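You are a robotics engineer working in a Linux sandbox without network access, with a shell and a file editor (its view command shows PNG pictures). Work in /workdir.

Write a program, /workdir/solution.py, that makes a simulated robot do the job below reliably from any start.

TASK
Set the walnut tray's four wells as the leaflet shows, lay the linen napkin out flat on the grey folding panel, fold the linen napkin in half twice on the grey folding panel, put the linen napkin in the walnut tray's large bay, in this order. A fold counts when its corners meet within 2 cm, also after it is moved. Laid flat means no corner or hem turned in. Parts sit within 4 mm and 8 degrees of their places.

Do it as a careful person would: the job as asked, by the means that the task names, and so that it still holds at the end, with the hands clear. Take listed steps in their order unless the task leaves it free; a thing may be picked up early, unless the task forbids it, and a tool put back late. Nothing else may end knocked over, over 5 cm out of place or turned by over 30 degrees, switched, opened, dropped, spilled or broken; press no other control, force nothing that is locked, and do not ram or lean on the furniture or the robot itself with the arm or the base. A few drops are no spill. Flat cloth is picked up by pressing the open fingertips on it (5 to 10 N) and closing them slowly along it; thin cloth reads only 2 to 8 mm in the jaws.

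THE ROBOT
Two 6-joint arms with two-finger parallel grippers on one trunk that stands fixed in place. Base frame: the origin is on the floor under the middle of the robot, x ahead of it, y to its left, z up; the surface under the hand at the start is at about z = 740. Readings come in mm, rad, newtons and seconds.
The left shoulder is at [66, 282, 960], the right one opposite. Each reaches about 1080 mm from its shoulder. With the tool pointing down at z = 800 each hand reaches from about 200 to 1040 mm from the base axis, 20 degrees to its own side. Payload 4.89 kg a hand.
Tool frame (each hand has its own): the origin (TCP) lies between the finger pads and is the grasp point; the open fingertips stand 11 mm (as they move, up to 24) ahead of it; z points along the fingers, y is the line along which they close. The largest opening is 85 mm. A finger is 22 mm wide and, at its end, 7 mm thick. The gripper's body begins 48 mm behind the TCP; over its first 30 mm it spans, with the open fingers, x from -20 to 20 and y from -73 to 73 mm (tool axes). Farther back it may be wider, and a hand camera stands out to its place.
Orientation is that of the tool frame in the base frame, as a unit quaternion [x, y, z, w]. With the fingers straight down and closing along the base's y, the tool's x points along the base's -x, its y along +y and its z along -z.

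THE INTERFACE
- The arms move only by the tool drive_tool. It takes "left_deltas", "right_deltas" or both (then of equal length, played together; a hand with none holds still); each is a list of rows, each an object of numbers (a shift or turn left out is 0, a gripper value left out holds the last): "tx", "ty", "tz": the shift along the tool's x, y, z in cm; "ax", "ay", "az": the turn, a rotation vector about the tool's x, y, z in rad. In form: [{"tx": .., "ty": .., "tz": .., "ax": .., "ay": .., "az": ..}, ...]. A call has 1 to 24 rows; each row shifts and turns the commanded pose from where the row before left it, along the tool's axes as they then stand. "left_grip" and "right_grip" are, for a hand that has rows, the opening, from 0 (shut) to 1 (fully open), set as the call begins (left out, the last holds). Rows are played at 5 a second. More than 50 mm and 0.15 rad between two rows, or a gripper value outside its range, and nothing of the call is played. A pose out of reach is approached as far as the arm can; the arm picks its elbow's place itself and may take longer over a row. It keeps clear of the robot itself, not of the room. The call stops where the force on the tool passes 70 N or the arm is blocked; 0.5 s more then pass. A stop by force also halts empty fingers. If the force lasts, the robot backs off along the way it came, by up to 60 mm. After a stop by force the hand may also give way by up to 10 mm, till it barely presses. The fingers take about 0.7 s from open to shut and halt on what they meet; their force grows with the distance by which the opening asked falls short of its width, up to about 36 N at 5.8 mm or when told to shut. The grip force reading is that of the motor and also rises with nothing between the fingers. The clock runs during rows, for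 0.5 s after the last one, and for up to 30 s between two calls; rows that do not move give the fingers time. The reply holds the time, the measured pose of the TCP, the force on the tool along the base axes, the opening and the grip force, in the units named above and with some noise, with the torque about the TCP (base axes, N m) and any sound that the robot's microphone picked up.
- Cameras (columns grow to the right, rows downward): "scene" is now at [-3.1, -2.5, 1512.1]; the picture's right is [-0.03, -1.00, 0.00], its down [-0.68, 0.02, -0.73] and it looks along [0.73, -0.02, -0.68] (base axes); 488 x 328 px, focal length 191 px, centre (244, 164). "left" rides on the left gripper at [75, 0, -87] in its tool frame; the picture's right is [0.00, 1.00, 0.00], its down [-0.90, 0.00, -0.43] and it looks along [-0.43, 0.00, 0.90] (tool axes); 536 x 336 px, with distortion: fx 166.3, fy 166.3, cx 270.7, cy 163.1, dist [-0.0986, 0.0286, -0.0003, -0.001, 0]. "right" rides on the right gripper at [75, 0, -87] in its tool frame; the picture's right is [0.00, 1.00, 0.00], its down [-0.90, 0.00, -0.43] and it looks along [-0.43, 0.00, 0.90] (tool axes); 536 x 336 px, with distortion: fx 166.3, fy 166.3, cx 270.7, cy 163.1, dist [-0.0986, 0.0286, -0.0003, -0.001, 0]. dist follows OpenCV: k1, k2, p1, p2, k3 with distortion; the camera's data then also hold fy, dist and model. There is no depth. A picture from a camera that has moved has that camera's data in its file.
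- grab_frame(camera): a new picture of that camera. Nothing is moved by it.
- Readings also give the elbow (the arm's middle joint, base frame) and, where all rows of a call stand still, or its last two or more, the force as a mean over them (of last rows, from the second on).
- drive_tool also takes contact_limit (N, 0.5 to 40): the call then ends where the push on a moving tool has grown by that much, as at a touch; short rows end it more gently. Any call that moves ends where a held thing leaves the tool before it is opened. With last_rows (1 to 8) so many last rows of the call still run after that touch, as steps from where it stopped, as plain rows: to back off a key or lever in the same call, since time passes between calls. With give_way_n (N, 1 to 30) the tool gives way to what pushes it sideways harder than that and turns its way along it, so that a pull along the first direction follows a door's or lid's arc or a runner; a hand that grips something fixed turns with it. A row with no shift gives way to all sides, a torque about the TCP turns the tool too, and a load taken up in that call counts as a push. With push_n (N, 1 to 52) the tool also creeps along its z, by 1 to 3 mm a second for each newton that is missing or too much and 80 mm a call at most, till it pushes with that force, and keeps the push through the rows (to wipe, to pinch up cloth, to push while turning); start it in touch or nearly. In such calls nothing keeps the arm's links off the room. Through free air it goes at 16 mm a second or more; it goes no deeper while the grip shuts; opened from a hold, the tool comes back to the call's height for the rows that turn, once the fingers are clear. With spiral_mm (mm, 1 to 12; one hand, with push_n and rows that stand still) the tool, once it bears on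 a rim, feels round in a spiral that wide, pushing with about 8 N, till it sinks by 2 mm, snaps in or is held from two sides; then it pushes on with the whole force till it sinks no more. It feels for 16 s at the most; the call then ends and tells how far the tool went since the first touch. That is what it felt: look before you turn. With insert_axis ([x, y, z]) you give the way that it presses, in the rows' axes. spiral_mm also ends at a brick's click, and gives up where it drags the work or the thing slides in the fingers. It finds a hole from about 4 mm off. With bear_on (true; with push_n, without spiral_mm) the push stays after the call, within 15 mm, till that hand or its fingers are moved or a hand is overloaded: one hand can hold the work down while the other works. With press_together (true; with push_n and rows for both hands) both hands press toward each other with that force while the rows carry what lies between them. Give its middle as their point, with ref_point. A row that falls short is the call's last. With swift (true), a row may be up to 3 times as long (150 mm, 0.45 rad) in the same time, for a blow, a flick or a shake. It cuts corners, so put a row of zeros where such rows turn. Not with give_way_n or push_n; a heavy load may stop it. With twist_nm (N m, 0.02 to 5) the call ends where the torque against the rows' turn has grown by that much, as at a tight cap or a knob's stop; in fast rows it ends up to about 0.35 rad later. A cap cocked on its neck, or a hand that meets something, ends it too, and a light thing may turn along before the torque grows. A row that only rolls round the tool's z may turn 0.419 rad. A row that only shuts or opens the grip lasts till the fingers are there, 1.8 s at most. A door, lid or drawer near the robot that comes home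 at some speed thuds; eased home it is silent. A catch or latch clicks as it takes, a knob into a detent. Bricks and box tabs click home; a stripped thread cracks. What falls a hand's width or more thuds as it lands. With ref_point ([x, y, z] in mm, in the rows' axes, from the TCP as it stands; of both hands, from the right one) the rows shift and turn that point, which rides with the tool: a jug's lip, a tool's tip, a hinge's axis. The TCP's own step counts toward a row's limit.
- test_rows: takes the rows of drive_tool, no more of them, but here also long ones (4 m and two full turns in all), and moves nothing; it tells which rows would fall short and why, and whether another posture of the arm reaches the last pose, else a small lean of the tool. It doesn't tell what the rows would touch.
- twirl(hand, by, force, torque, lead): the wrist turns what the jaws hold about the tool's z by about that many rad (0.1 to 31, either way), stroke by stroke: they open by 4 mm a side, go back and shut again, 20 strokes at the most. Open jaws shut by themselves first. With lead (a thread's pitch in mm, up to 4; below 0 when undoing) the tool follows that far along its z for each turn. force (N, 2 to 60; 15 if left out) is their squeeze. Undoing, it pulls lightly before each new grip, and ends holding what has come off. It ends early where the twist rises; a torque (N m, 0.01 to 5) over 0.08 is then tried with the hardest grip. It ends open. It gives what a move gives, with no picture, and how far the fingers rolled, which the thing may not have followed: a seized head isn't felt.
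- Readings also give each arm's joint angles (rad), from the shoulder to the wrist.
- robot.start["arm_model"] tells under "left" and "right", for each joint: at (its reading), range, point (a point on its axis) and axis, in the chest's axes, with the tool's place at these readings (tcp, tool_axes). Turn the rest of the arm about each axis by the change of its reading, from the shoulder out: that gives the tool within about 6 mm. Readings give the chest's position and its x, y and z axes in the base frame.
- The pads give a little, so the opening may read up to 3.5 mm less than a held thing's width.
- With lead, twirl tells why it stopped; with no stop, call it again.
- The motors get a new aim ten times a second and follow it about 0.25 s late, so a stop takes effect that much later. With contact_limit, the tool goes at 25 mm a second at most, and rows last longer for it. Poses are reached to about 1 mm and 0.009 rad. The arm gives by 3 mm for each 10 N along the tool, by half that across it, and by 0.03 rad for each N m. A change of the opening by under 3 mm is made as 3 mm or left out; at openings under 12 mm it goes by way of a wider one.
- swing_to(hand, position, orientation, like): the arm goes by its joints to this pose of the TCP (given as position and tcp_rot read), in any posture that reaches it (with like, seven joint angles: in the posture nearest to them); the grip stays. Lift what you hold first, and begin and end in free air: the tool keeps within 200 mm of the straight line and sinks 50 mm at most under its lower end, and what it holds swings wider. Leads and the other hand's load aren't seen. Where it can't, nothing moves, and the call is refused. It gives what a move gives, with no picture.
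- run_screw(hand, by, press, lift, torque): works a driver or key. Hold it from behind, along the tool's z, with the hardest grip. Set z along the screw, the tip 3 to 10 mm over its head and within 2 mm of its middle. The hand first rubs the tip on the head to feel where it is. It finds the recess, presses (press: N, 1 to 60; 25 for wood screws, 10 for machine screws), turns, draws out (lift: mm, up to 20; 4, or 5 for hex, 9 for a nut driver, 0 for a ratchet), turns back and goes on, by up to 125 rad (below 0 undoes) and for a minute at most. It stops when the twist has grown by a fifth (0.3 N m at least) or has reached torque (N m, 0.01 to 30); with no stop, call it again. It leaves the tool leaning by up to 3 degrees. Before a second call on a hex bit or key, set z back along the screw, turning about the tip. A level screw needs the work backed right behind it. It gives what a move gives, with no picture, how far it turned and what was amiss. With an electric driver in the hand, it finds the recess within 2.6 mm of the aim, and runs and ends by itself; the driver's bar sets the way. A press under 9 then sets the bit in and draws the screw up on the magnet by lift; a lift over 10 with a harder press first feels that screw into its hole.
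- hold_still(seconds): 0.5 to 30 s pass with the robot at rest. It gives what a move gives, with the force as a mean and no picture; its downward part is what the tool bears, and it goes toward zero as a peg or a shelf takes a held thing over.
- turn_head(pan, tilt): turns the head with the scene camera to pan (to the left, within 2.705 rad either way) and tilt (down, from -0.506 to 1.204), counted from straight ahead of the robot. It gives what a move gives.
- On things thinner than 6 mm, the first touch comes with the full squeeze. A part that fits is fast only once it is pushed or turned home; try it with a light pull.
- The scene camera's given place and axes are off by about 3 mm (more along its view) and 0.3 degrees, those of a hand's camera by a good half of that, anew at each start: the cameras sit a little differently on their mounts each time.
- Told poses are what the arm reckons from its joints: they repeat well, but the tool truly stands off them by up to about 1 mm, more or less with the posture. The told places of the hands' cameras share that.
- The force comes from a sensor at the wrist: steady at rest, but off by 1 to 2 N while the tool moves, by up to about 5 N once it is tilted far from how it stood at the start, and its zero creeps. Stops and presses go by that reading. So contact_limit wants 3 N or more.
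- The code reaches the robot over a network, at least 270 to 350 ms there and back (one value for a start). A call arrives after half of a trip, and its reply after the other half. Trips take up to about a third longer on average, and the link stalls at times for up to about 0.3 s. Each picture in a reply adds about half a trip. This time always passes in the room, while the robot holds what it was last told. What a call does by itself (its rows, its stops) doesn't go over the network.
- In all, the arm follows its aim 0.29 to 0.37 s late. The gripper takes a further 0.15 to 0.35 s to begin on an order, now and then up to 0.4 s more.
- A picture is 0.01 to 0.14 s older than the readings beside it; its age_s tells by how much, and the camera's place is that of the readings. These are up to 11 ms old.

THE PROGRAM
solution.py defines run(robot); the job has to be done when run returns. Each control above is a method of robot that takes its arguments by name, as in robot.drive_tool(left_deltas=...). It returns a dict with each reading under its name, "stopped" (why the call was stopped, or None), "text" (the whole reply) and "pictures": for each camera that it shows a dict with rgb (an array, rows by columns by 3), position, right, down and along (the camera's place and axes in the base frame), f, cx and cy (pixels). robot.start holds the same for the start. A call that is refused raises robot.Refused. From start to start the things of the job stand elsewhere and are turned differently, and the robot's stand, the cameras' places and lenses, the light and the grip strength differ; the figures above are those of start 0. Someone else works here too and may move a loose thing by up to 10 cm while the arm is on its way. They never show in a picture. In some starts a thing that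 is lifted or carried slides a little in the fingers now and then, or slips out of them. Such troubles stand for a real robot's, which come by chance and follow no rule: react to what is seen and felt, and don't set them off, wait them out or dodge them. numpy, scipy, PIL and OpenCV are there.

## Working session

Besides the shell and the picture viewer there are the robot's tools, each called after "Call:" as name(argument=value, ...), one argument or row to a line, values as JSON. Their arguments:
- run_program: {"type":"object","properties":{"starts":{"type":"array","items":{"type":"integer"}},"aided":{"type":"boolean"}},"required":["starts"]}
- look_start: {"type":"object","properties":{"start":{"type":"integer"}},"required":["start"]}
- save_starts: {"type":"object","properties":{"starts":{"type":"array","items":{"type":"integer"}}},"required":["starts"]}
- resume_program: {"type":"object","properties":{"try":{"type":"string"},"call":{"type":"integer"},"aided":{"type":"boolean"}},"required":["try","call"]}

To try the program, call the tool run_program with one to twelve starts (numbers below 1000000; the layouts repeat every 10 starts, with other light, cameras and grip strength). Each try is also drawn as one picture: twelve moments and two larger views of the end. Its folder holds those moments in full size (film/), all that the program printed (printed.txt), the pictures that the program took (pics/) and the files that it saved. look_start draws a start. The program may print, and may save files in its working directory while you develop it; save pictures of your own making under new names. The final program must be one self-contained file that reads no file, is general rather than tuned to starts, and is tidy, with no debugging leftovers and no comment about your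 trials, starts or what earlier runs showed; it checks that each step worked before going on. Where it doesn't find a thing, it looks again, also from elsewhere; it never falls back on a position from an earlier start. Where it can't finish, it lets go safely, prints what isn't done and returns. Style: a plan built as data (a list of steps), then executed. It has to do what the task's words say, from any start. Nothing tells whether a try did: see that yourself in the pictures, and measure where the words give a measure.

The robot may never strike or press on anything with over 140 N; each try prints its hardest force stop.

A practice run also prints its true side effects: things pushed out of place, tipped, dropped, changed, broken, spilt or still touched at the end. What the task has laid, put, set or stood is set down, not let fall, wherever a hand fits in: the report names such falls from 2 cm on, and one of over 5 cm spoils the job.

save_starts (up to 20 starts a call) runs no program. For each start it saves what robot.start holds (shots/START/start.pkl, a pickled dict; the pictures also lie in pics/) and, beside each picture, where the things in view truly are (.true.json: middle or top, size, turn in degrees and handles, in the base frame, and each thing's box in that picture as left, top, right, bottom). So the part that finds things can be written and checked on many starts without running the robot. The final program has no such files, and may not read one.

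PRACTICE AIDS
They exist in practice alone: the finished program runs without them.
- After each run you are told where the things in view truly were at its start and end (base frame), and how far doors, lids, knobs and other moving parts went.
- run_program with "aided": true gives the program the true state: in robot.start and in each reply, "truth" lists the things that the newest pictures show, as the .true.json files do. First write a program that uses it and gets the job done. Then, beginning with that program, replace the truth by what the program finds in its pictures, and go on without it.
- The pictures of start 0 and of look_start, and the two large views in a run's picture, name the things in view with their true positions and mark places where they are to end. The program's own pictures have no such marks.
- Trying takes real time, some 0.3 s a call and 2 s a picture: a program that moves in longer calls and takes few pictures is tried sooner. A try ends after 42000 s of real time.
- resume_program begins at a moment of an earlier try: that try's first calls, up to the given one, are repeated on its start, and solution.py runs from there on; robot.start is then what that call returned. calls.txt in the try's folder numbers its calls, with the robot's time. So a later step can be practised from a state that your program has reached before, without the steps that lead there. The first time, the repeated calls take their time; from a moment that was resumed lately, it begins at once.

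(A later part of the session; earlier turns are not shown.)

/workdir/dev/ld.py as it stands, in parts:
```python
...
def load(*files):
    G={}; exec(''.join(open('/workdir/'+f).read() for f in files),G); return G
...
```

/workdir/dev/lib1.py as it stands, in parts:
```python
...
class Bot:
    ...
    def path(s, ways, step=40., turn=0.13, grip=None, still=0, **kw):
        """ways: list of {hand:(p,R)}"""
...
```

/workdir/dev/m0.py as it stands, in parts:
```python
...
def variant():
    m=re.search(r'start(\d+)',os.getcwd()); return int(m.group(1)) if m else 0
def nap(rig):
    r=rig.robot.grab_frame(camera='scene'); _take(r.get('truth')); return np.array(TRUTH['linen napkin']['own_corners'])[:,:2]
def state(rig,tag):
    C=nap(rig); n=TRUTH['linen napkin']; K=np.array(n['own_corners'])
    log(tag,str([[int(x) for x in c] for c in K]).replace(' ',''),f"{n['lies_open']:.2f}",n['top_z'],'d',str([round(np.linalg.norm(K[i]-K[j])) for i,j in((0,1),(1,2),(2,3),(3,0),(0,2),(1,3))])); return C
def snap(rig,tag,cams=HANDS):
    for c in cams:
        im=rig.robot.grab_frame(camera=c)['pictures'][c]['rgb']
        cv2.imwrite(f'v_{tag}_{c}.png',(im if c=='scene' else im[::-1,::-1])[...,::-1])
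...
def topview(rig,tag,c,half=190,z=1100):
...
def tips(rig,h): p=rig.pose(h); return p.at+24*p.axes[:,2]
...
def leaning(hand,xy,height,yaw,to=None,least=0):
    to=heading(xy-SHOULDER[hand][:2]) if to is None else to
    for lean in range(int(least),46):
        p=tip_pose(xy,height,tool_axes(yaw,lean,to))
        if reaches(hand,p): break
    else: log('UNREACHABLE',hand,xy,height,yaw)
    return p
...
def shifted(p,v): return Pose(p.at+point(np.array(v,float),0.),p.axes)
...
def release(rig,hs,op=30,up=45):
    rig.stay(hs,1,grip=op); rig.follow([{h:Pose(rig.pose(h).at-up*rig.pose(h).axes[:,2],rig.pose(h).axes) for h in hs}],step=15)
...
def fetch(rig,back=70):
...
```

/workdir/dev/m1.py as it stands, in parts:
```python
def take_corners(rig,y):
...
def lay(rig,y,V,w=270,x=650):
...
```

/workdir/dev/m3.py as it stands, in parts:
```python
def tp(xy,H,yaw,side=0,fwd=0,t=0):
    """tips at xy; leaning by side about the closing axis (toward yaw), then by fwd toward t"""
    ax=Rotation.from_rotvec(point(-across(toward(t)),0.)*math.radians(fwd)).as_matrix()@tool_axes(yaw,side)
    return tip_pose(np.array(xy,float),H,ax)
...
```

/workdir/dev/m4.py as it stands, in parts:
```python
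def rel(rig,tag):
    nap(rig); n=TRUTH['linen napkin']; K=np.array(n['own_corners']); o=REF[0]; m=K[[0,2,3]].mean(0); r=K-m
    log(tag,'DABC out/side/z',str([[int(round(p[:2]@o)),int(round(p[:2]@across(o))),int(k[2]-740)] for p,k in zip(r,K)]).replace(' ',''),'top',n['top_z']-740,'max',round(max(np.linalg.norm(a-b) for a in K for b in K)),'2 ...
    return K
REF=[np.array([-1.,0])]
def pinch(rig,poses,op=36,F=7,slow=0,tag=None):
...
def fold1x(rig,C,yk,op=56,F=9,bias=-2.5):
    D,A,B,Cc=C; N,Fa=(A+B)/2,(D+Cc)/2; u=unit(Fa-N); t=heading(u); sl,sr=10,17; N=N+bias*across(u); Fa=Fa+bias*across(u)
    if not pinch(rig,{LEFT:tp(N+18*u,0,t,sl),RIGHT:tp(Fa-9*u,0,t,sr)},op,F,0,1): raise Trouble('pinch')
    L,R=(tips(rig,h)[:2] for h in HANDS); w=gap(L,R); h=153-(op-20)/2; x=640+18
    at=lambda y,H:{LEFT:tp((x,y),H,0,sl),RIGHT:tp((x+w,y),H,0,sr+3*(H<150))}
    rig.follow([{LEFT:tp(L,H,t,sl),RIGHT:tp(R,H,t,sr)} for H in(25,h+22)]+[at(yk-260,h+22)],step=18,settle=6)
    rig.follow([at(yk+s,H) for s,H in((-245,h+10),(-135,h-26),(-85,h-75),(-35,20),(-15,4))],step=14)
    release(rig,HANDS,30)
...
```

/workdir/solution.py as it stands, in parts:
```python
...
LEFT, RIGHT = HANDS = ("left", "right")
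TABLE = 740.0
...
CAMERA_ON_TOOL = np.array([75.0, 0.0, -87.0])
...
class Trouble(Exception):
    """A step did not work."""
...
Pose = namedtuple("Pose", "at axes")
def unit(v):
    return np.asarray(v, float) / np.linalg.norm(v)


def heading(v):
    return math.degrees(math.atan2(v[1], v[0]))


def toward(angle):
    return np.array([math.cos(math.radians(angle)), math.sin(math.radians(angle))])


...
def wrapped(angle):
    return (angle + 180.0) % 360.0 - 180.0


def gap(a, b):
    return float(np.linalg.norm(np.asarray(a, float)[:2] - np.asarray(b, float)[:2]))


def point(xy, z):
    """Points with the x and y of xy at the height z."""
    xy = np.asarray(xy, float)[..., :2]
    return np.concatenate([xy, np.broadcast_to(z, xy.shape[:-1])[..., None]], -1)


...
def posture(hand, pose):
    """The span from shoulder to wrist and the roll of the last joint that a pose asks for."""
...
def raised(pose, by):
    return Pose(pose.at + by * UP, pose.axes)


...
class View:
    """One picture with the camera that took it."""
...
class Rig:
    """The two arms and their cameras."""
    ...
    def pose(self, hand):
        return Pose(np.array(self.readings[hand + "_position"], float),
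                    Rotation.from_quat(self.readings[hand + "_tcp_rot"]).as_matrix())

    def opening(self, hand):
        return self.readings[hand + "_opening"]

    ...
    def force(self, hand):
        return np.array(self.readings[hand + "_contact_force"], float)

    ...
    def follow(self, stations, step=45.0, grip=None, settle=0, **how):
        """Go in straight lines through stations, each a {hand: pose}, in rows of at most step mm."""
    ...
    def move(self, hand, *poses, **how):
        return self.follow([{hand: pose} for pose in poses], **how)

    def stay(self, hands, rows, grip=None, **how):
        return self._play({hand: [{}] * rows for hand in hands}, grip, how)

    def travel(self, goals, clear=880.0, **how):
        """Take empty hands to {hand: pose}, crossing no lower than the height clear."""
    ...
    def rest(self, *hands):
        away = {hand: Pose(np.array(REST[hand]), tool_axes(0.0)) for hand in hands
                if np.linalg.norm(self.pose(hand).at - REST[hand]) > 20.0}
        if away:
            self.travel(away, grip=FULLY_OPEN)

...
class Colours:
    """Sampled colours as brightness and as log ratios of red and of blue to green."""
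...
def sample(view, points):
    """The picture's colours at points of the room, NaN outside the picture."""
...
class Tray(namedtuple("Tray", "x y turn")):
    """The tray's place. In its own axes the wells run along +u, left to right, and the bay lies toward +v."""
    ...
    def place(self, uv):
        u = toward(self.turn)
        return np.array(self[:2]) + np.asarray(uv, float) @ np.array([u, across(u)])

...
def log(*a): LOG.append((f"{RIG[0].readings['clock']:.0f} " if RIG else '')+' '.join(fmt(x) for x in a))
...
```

View /workdir/tmp/a.png

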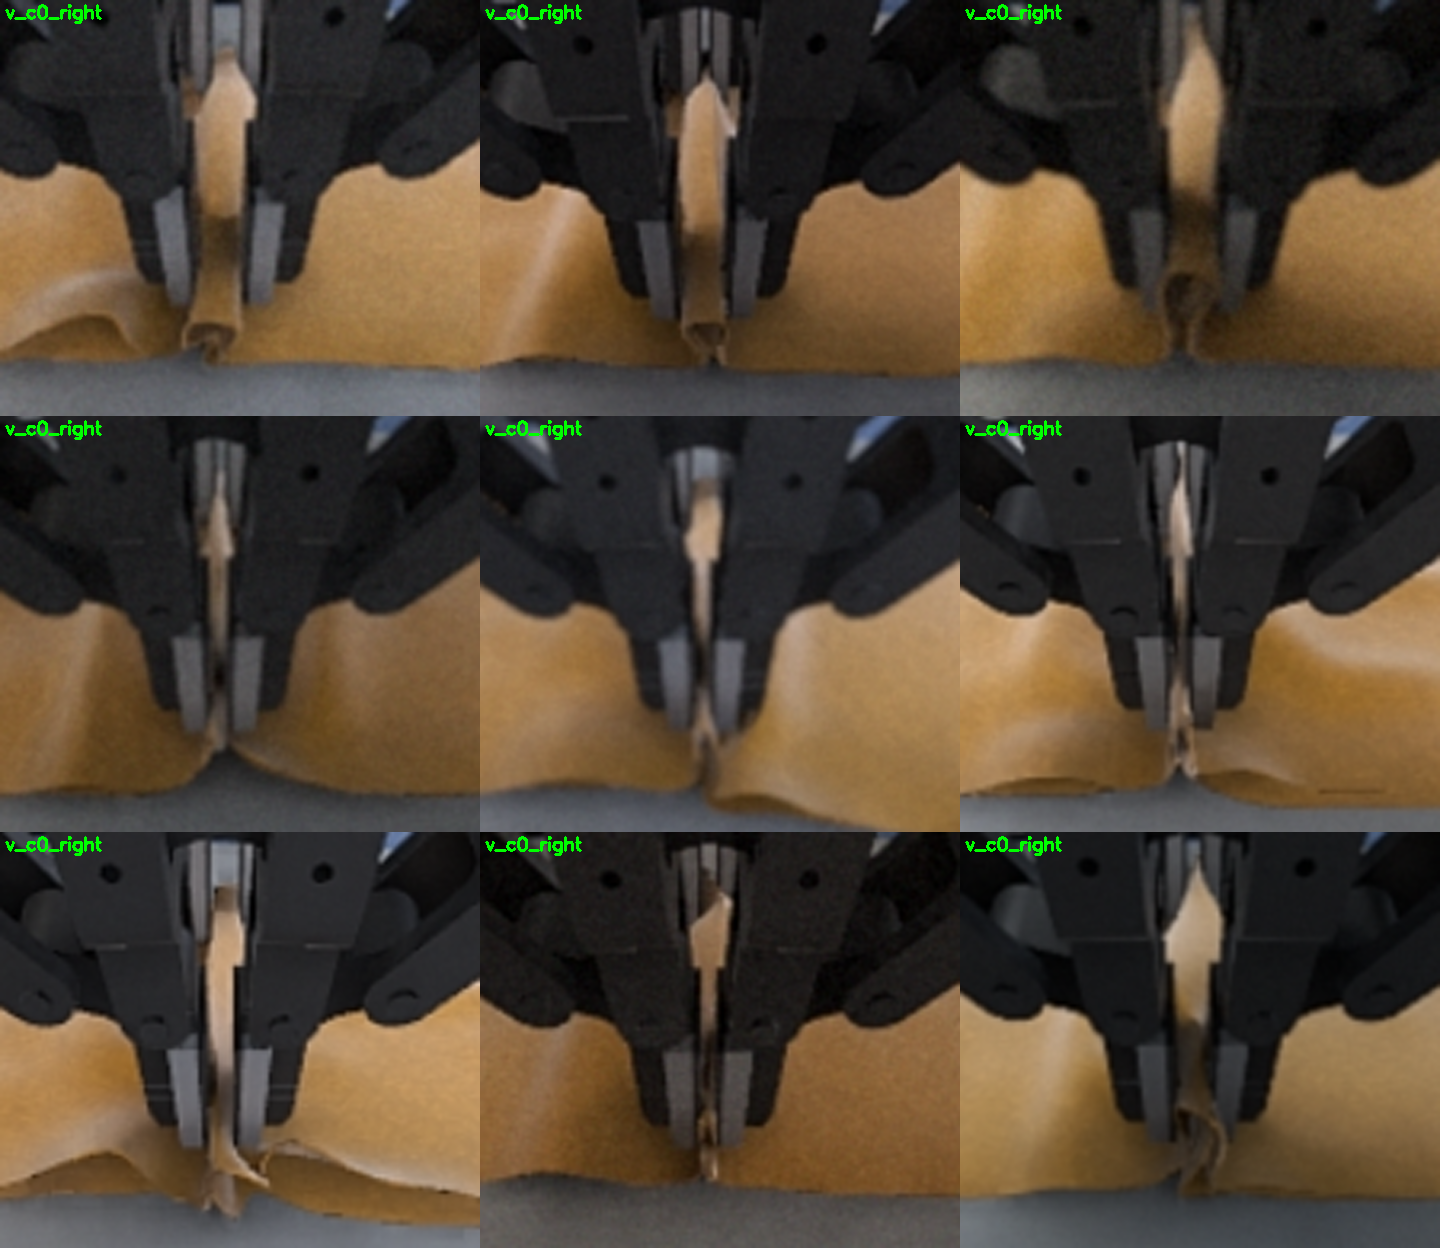

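```bash
cd /workdir
cat > dev/m5.py <<'E'

EDGE=570.
def fold2m(rig,Q,op,F,pull,lean,bias):
    R0,L0=(Q[0]+Q[1])/2,(Q[2]+Q[3])/2; u=unit(L0-R0); t=heading(u)-90; s=13; R0=R0+bias*toward(t)
    if not pinch(rig,{LEFT:tp(L0-20*u,0,t-90,s),RIGHT:tp(R0+20*u,0,t+90,s)},op,F,0,1): raise Trouble('pinch')
    for k in range(3):
        if rig.opening(RIGHT)<5: break
        p=rig.pose(RIGHT); rig.stay([RIGHT],1,grip=22); rig.move(RIGHT,shifted(p,(4,0))); rig.stay([RIGHT],2,grip=0); rig.move(RIGHT,p,settle=2); log('again',rig.opening(RIGHT))
    snap(rig,'c0',[RIGHT]); L,R=(tips(rig,h)[:2] for h in HANDS); w=gap(L,R)+pull; m=(L+R)/2; h=155-(op-20)/2
    at=lambda x,H,f=0:{LEFT:tp((x,m[1]+w/2),H,-90,s,-f*lean),RIGHT:tp((x,m[1]-w/2),H,90,s,-f*lean)}
    rig.follow([at(m[0],25),at(m[0],h+28),at(540,h+28)],step=18,settle=6); rel(rig,'hang')
    rig.follow([at(775+x,H,f) for x,H,f in((-225,h+14,0),(-120,h-26,.1),(-70,h-75,.5),(-25,20,1),(0,7,1))],step=14)
    release(rig,HANDS,20)
def slide(rig,p,d,F=7):
    P=tp(p,0,0); rig.travel({RIGHT:raised(P,40)},grip=0,clear=810); rig.move(RIGHT,raised(P,14),step=12); rig.stay([RIGHT],6,push_n=F)
    rig.move(RIGHT,shifted(rig.pose(RIGHT),d),step=10,push_n=F); rig.move(RIGHT,raised(rig.pose(RIGHT),40),step=15)
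def free(xy,H,yaw,side,fwd):
    ax=tp(xy,H,yaw,side,fwd).axes; return Pose(point(np.array(xy,float),TABLE+H)-24*ax[:,2],ax)
def edge_grip(rig,poses):
    back={h:Pose(p.at-60*unit(point(p.axes[:,2],0.)),p.axes) for h,p in poses.items()}
    rig.travel(back,grip=85,clear=850); rig.follow([poses],step=15,contact_limit=10); snap(rig,'e%d'%len(poses),list(poses))
    rig.stay(list(poses),2,grip=0); rig.stay(list(poses),1); log('edge',[rig.opening(h) for h in poses],[rig.force(h) for h in poses])
def fold2s(rig,Q,turn):
    near=(Q[1]+Q[2])/2; slide(rig,near+(95,8),(EDGE-36-Q[1][0],0)); C=state(rig,'slid'); s=13
    yr=C[1:3,1].mean()+20; yl=Q[2][1]-22; bite=EDGE-6-(C[1][0]+C[2][0])/2+2
    at=lambda x,H,f,dy=0:{LEFT:free((x,yl+dy),H,-90,s,f),RIGHT:free((x,yr+dy),H,90,s,f)}
    edge_grip(rig,at(EDGE-6,4,60))
    rig.follow([at(*p) for p in((570,30,55),(600,110,35),(660,230,15),(660,320,0),(565,310,0))],step=22,settle=8); state(rig,'hang')
    rig.follow([at(*p) for p in((576,288,0),(676,256,0),(736,193,5),*turn)],step=16,settle=2); snap(rig,'c1',[RIGHT]); C=state(rig,'half')
    e=(C[0]+C[3])/2; dy=e[1]-(yr-20); x=e[0]+bite
    rig.follow([at(x+51,75,40,dy),at(x+13,34,50,dy)],step=12); C=state(rig,'over'); e=(C[0]+C[3])/2; dy=e[1]-(yr-20); x=e[0]+bite
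    rig.follow([at(x,17,50,dy)],step=10); rel(rig,'down'); log('bite',bite)
    release(rig,HANDS,16)
def transfer4(rig,Q,kind):
    t=TRUTH['walnut tray']; tray=Tray(*t['centre'][:2],t['yaw']); bay=tray.place(Tray.BAY_MIDDLE)
    go=wrapped(min((tray.turn+180*k for k in range(2)),key=lambda a:abs(wrapped(a+120))))
    C=nap(rig); slide(rig,(Q[1]+Q[2])/2+(105,0),(EDGE-40-C[:,0].min(),0)); C=rel(rig,'slid'); yc=C[:,1].mean()
    if kind=='diag':
        yaw,side,x,y=-90,-45,EDGE-10,yc+28; go-=45; ramp=((-170,215,0),(-150,190,0),(-60,148,0),(-5,95,.3),(42,40,1),(66,16,1))
    else:
        yaw,side,x,y=-90,0,EDGE-4,yc+55; ramp=((-160,175,0),(-140,150,0),(-45,110,.1),(-5,68,.5),(30,30,1),(46,15,1))
    edge_grip(rig,{RIGHT:free((x,y),6,yaw,side,60)}); rel(rig,'gripped'); H0=ramp[0][1]+7
    rig.move(RIGHT,free((x+3,y),30,yaw,side,55),free((x+20,y+20*(side!=0)),100,yaw,side*.6,35),free((x+60,y+50*(side!=0)),H0,yaw,0,0),step=18,settle=3); snap(rig,'d1',[RIGHT]); rel(rig,'hang')
    d=toward(go); y1=go+90; P=lambda xy,H,f=0: tp(xy,H-5,y1,0,-f*42,go)
    rig.move(RIGHT,P(bay+ramp[0][0]*d,H0),step=25,settle=4); REF[0]=toward(go+45*(side!=0))
    rig.move(RIGHT,*[P(bay+u*d,H+7,f) for u,H,f in ramp[1:]],step=14); rel(rig,'down'); release(rig,[RIGHT],18)
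    return bay
def stretch(rig,by):
    C=nap(rig); u=unit(C[1]-C[3]); P={LEFT:leaning(LEFT,C[3]+40*u,0,-30),RIGHT:leaning(RIGHT,C[1]-50*u,0,60)}
    rig.travel({h:raised(p,40) for h,p in P.items()},grip=0); rig.follow([{h:raised(p,10) for h,p in P.items()}]); rig.stay(HANDS,6,push_n=14)
    rig.follow([{LEFT:shifted(rig.pose(LEFT),-by*u),RIGHT:shifted(rig.pose(RIGHT),by*u)}],step=2,push_n=14,settle=5); state(rig,'taut'); log(rig.force(RIGHT))
    rig.follow([{h:raised(rig.pose(h),50) for h in HANDS}],step=20); state(rig,'stretched')
def run(robot):
    rig=Rig(robot); py=TRUTH['grey folding panel']['top'][1]; y=py+25; V=variant()//10; L=variant()%10==4
    fetch(rig,35); take_corners(rig,y); lay(rig,y,9); topview(rig,'a3',(785,y)); yk=min(py+198,15)
    if V%6==0: stretch(rig,[6,14][L]); topview(rig,'a4',(785,y))
    fold1x(rig,nap(rig),yk,bias=0); Q=topview(rig,'b4',(790,yk-75))
    if V%2==0: fold2m(rig,Q,60,16,4,30,[4,7][L])
    else: fold2s(rig,Q,[((821,103,15),(769,108,30)),((790,138,15),(760,120,30))][L])
    Q=topview(rig,'c4',(720,yk-75),130,1000); rel(rig,'FOLD'); rig.rest(LEFT)
    bay=transfer4(rig,Q,['diag','diag','mid'][V%3]); Q=topview(rig,'d4',bay,130,1000); rel(rig,'TRAY')
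E
dev/build.sh dev/m0.py dev/m1.py dev/m2.py dev/m3.py dev/m4.py dev/m5.py; for s in 360 374 380; do V=$s python3 dev/mock.py 0; tail -1 tmp/m_start$s/log.txt | cut -c1-80; done
python3 - <<'E'
import sys; sys.path.insert(0,'/workdir')
from solution import *
import pickle,glob,json
for h,y,yaw,s in((LEFT,-5,-90,13),(RIGHT,-115,90,13),(RIGHT,-110,-90,-45),(RIGHT,-80,-90,0)):
    p=free((564,y),5,yaw,s,60); print(h,np.round(posture(h,p)),np.round(p.at+p.axes@CAMERA_ON_TOOL),np.round(p.axes[:,2],2))
    p=free((620,y),230,yaw,0,0); print('  ',np.round(posture(h,p)))
for go in(-133,-88,-122): print(go,np.round(posture(RIGHT,tp((740,-480),20,go+90,0,-42,go))))
for n in range(10):
    s=pickle.load(open(f'/workdir/shots/{n}/start.pkl','rb')); v=View(s['pictures']['right']); xs=np.arange(500,620,.5)
    c=Colours(sample(v,point(np.stack([xs,xs*0-200],-1)[None],740.))); print(n,xs[np.argmax(c.table[0])],end='; ')
E
```

```text
0 calls 102 t 262
261 TRAY DABC out/side/z [[177,-43,1],[143,-156,2],[-108,-19,37],[-69,62,1]] top
0 calls 99 t 262
260 TRAY DABC out/side/z [[177,-43,1],[143,-156,2],[-108,-19,37],[-69,62,1]] top
0 calls 93 t 239
238 TRAY DABC out/side/z [[177,-43,1],[143,-156,2],[-108,-19,37],[-69,62,1]] top
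left [425. -72.] [485.  93. 791.] [ 0.84 -0.22 -0.49]
   [651. -64.]
right [344.  80.] [ 485. -213.  791.] [ 0.84  0.22 -0.49]
   [592.  74.]
right [352. -89.] [ 450. -135.  811.] [ 0.61  0.71 -0.35]
   [ 594. -107.]
right [ 394. -108.] [468.  -5. 800.] [ 0.87  0.   -0.5 ]
   [ 608. -109.]
-133 [476. -15.]
-88 [625.  40.]
-122 [508.   0.]
0 580.5; 1 580.0; 2 576.0; 3 578.0; 4 582.0; 5 581.0; 6 571.0; 7 580.5; 8 574.5; 9 581.0; 
```

```bash
cd /workdir && ls && wc -l src/* dev/*
```

```text
dev
pics
runs
shots
solution.py
src
start0
tmp
   236 src/a_core.py
   248 src/b_see.py
   407 src/c_serve.py
    42 src/e_main.py
    52 dev/aid.py
     3 dev/build.sh
    18 dev/e1.py
    20 dev/e10.py
    20 dev/e11.py
    25 dev/e2.py
    38 dev/e3.py
    15 dev/e4.py
    31 dev/e5.py
    13 dev/e6.py
    13 dev/e7.py
    22 dev/e8.py
    39 dev/e9.py
    56 dev/f1.py
    13 dev/f2.py
    13 dev/g1.py
    20 dev/g2.py
    10 dev/ld.py
     4 dev/lg.sh
    68 dev/lib0.py
   159 dev/lib1.py
   115 dev/m0.py
    55 dev/m1.py
    45 dev/m2.py
    73 dev/m3.py
    65 dev/m4.py
    61 dev/m5.py
    42 dev/mock.py
    18 dev/mont.py
   124 dev/n0.py
    10 dev/n1.py
    14 dev/t1.py
    30 dev/t2.py
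    24 dev/t3.py
    23 dev/t4.py
    10 dev/t5.py
    30 dev/t6.py
    11 dev/t7.py
    14 dev/wrap.py
  2349 total
```

```bash
cd /workdir && cat src/a_core.py
```

```text
"""Plate a cafe gourmand: desserts into the tray's wells, then a twice-folded napkin into its bay.

Lengths are in mm, angles in degrees, all in the robot's base frame.
"""
import itertools
import math
from collections import namedtuple

import cv2
import numpy as np
from scipy import ndimage, optimize
from scipy.spatial.transform import Rotation

LEFT, RIGHT = HANDS = ("left", "right")
TABLE = 740.0
UP = np.array([0.0, 0.0, 1.0])
FULLY_OPEN = 85.0
FARTHEST = 1000.0
CAMERA_ON_TOOL = np.array([75.0, 0.0, -87.0])
GRIPPER_COLOUR = np.array([1.01, 1.0, 1.04])
SHOULDER = {LEFT: np.array([60.0, 420.0, 960.0]), RIGHT: np.array([60.0, -420.0, 960.0])}
REST = {LEFT: (600.0, 400.0, 980.0), RIGHT: (600.0, -480.0, 980.0)}


class Trouble(Exception):
    """A step did not work."""


# ---------------------------------------------------------------- geometry

Pose = namedtuple("Pose", "at axes")


def unit(v):
    return np.asarray(v, float) / np.linalg.norm(v)


def heading(v):
    return math.degrees(math.atan2(v[1], v[0]))


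def toward(angle):
    return np.array([math.cos(math.radians(angle)), math.sin(math.radians(angle))])


def across(v):
    """The vector a quarter turn to the left of v."""
    return np.array([-v[1], v[0]])


def wrapped(angle):
    return (angle + 180.0) % 360.0 - 180.0


def gap(a, b):
    return float(np.linalg.norm(np.asarray(a, float)[:2] - np.asarray(b, float)[:2]))


def point(xy, z):
    """Points with the x and y of xy at the height z."""
    xy = np.asarray(xy, float)[..., :2]
    return np.concatenate([xy, np.broadcast_to(z, xy.shape[:-1])[..., None]], -1)


def tool_axes(yaw, lean=0.0, lean_to=None):
    """Fingers down, the camera on the side opposite to yaw, the fingers leaning toward lean_to."""
    upright = Rotation.from_euler("z", yaw, degrees=True).as_matrix() @ np.diag([-1.0, 1.0, -1.0])
    hinge = point(-across(toward(yaw if lean_to is None else lean_to)), 0.0)
    return Rotation.from_rotvec(hinge * math.radians(lean)).as_matrix() @ upright


def finger_length(opening):
    """How far the fingertips stand ahead of the TCP."""
    return 24.0 - 13.0 * (opening / FULLY_OPEN) ** 2.6


def posture(hand, pose):
    """The span from shoulder to wrist and the roll of the last joint that a pose asks for."""
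    along = pose.axes[:, 2]
    wrist = pose.at - 242.0 * along - SHOULDER[hand]
    swing = math.degrees(math.asin(min(1.0, 134.0 / math.hypot(wrist[0], wrist[1]))))
    side = point(across(toward(heading(wrist) + (swing if hand == LEFT else -swing))), 0.0)
    link = unit(np.cross(along, side))
    ahead = -pose.axes[:, 0]
    roll = math.degrees(math.atan2(np.cross(link, ahead) @ -along, link @ ahead))
    return float(np.linalg.norm(wrist - side * (wrist @ side) - 100.0 * link)), roll


def reaches(hand, pose, span_limit=798.0):
    span, roll = posture(hand, pose)
    return span < span_limit and abs(roll) < 160.0


def vantage(hand, xy, z, yaw):
    """A pose with the camera over xy and about that yaw; short of xy where the arm does not reach."""
    inward = unit(SHOULDER[hand][:2] - xy[:2])
    for short in np.arange(0.0, 600.0, 15.0):
        for turn in sorted(range(-170, 181, 10), key=abs):
            axes = tool_axes(yaw + turn)
            pose = Pose(point(xy[:2] + short * inward, z) - axes @ CAMERA_ON_TOOL, axes)
            if reaches(hand, pose) and pose.at[0] < FARTHEST:
                return pose
    raise Trouble("no place to look from")


def raised(pose, by):
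    return Pose(pose.at + by * UP, pose.axes)


def at_height(pose, z):
    return Pose(point(pose.at, z), pose.axes)


# ---------------------------------------------------------------- the robot

def white_balanced(rgb):
    """A hand camera's picture without its colour cast, judged by the gripper's body at the lower edge."""
    middle = rgb.shape[1] // 2
    body = rgb[-45:-5, middle - 28:middle + 28].mean(axis=(0, 1)) / GRIPPER_COLOUR
    return rgb * np.clip((body[1] / body) ** 0.8, 0.8, 1.25).astype(np.float32)


class View:
    """One picture with the camera that took it."""

    def __init__(self, picture, shift=(0.0, 0.0, 0.0)):
        self.rgb = white_balanced(np.asarray(picture["rgb"], np.float32))
        self.origin = np.array(picture["position"], float) + shift
        self.axes = np.array([picture["right"], picture["down"], picture["along"]], float)
        self.focal = np.array([picture["f"], picture.get("fy") or picture["f"]])
        self.centre = np.array([picture["cx"], picture["cy"]], float)
        self.dist = np.zeros(5) if picture.get("dist") is None else np.array(picture["dist"], float)

    def pixels(self, points):
        local = (np.asarray(points, float) - self.origin) @ self.axes.T
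        x, y = np.moveaxis(local[..., :2] / np.maximum(local[..., 2:], 1e-3), -1, 0)
        r2 = np.minimum(x * x + y * y, 25.0)
        k1, k2, p1, p2, k3 = self.dist
        radial = 1 + r2 * (k1 + r2 * (k2 + r2 * k3))
        bent = np.stack([x * radial + 2 * p1 * x * y + p2 * (r2 + 2 * x * x),
                         y * radial + 2 * p2 * x * y + p1 * (r2 + 2 * y * y)], -1)
        return bent * self.focal + self.centre


class Rig:
    """The two arms and their cameras."""

    def __init__(self, robot):
        self.robot = robot
        self.readings = robot.start
        self.mount_error = {hand: np.zeros(3) for hand in HANDS}

    def pose(self, hand):
        return Pose(np.array(self.readings[hand + "_position"], float),
                    Rotation.from_quat(self.readings[hand + "_tcp_rot"]).as_matrix())

    def opening(self, hand):
        return self.readings[hand + "_opening"]

    def squeeze(self, hand):
        return self.readings[hand + "_gripper_force"]

    def force(self, hand):
        return np.array(self.readings[hand + "_contact_force"], float)

    def _play(self, rows, grip, how):
        """Play rows for one or both hands; gives the reason for a stop, or None."""
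        count = len(next(iter(rows.values())))
        for first in range(0, count, 24):
            call = {hand + "_deltas": rows[hand][first:first + 24] for hand in rows}
            if grip is not None and first == 0:
                call.update({hand + "_grip": min(grip / FULLY_OPEN, 1.0) for hand in rows})
            self.readings = self.robot.drive_tool(**call, **how)
            if self.readings["stopped"]:
                return self.readings["stopped"]
        return None

    @staticmethod
    def _turn(hand, start, end):
        """The turn between two poses, the way round that keeps the last joint within its range."""
        turn = Rotation.from_matrix(start.axes.T @ end.axes).as_rotvec()
        if abs(posture(hand, end)[1] - posture(hand, start)[1] + math.degrees(turn[2])) > 180.0:
            turn = turn - 2 * math.pi * unit(turn)
        return turn

    def follow(self, stations, step=45.0, grip=None, settle=0, **how):
        """Go in straight lines through stations, each a {hand: pose}, in rows of at most step mm."""
        here = {hand: self.pose(hand) for hand in stations[0]}
        rows = {hand: [] for hand in here}
        for station in stations:
            turns = {hand: self._turn(hand, here[hand], station[hand]) for hand in here}
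            count = math.ceil(max(max(np.linalg.norm(station[hand].at - here[hand].at) / step,
                                      np.linalg.norm(turns[hand]) / 0.145, 1.0) for hand in here))
            for hand, (at, axes) in here.items():
                shift, turn = (station[hand].at - at) / count / 10.0, turns[hand] / count
                for _ in range(count):
                    values = [*(axes.T @ shift), *turn]
                    rows[hand].append(dict(zip(("tx", "ty", "tz", "ax", "ay", "az"), map(float, values))))
                    axes = axes @ Rotation.from_rotvec(turn).as_matrix()
            here = station
        return self._play({hand: rows[hand] + [{}] * settle for hand in rows}, grip, how)

    def move(self, hand, *poses, **how):
        return self.follow([{hand: pose} for pose in poses], **how)

    def stay(self, hands, rows, grip=None, **how):
        return self._play({hand: [{}] * rows for hand in hands}, grip, how)

    def travel(self, goals, clear=880.0, **how):
        """Take empty hands to {hand: pose}, crossing no lower than the height clear."""
        def lifted(poses):
            return {hand: at_height(pose, max(pose.at[2], clear)) for hand, pose in poses.items()}
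        here = {hand: self.pose(hand) for hand in goals}
        if min(pose.at[2] for pose in here.values()) < clear - 30.0:
            self.follow([lifted(here)])
        low = min(pose.at[2] for pose in goals.values()) < clear
        stop = self.follow([lifted(goals), goals] if low else [goals], **how)
        if stop:
            raise Trouble(f"the arm was stopped on its way: {stop}")

    def rest(self, *hands):
        away = {hand: Pose(np.array(REST[hand]), tool_axes(0.0)) for hand in hands
                if np.linalg.norm(self.pose(hand).at - REST[hand]) > 20.0}
        if away:
            self.travel(away, grip=FULLY_OPEN)

    def picture(self, hand):
        return self.robot.grab_frame(camera=hand)["pictures"][hand]

    def view(self, hand):
        return View(self.picture(hand), self.pose(hand).axes @ self.mount_error[hand])

    def look_down(self, hand, xy, z, yaw=0.0):
        """Bring the hand's camera to the height z over xy, or as near to that as it gets, and take a view."""
        self.travel({hand: vantage(hand, xy, z, yaw)}, clear=min(z - 90.0, 880.0), grip=FULLY_OPEN)
        return self.view(hand)
```

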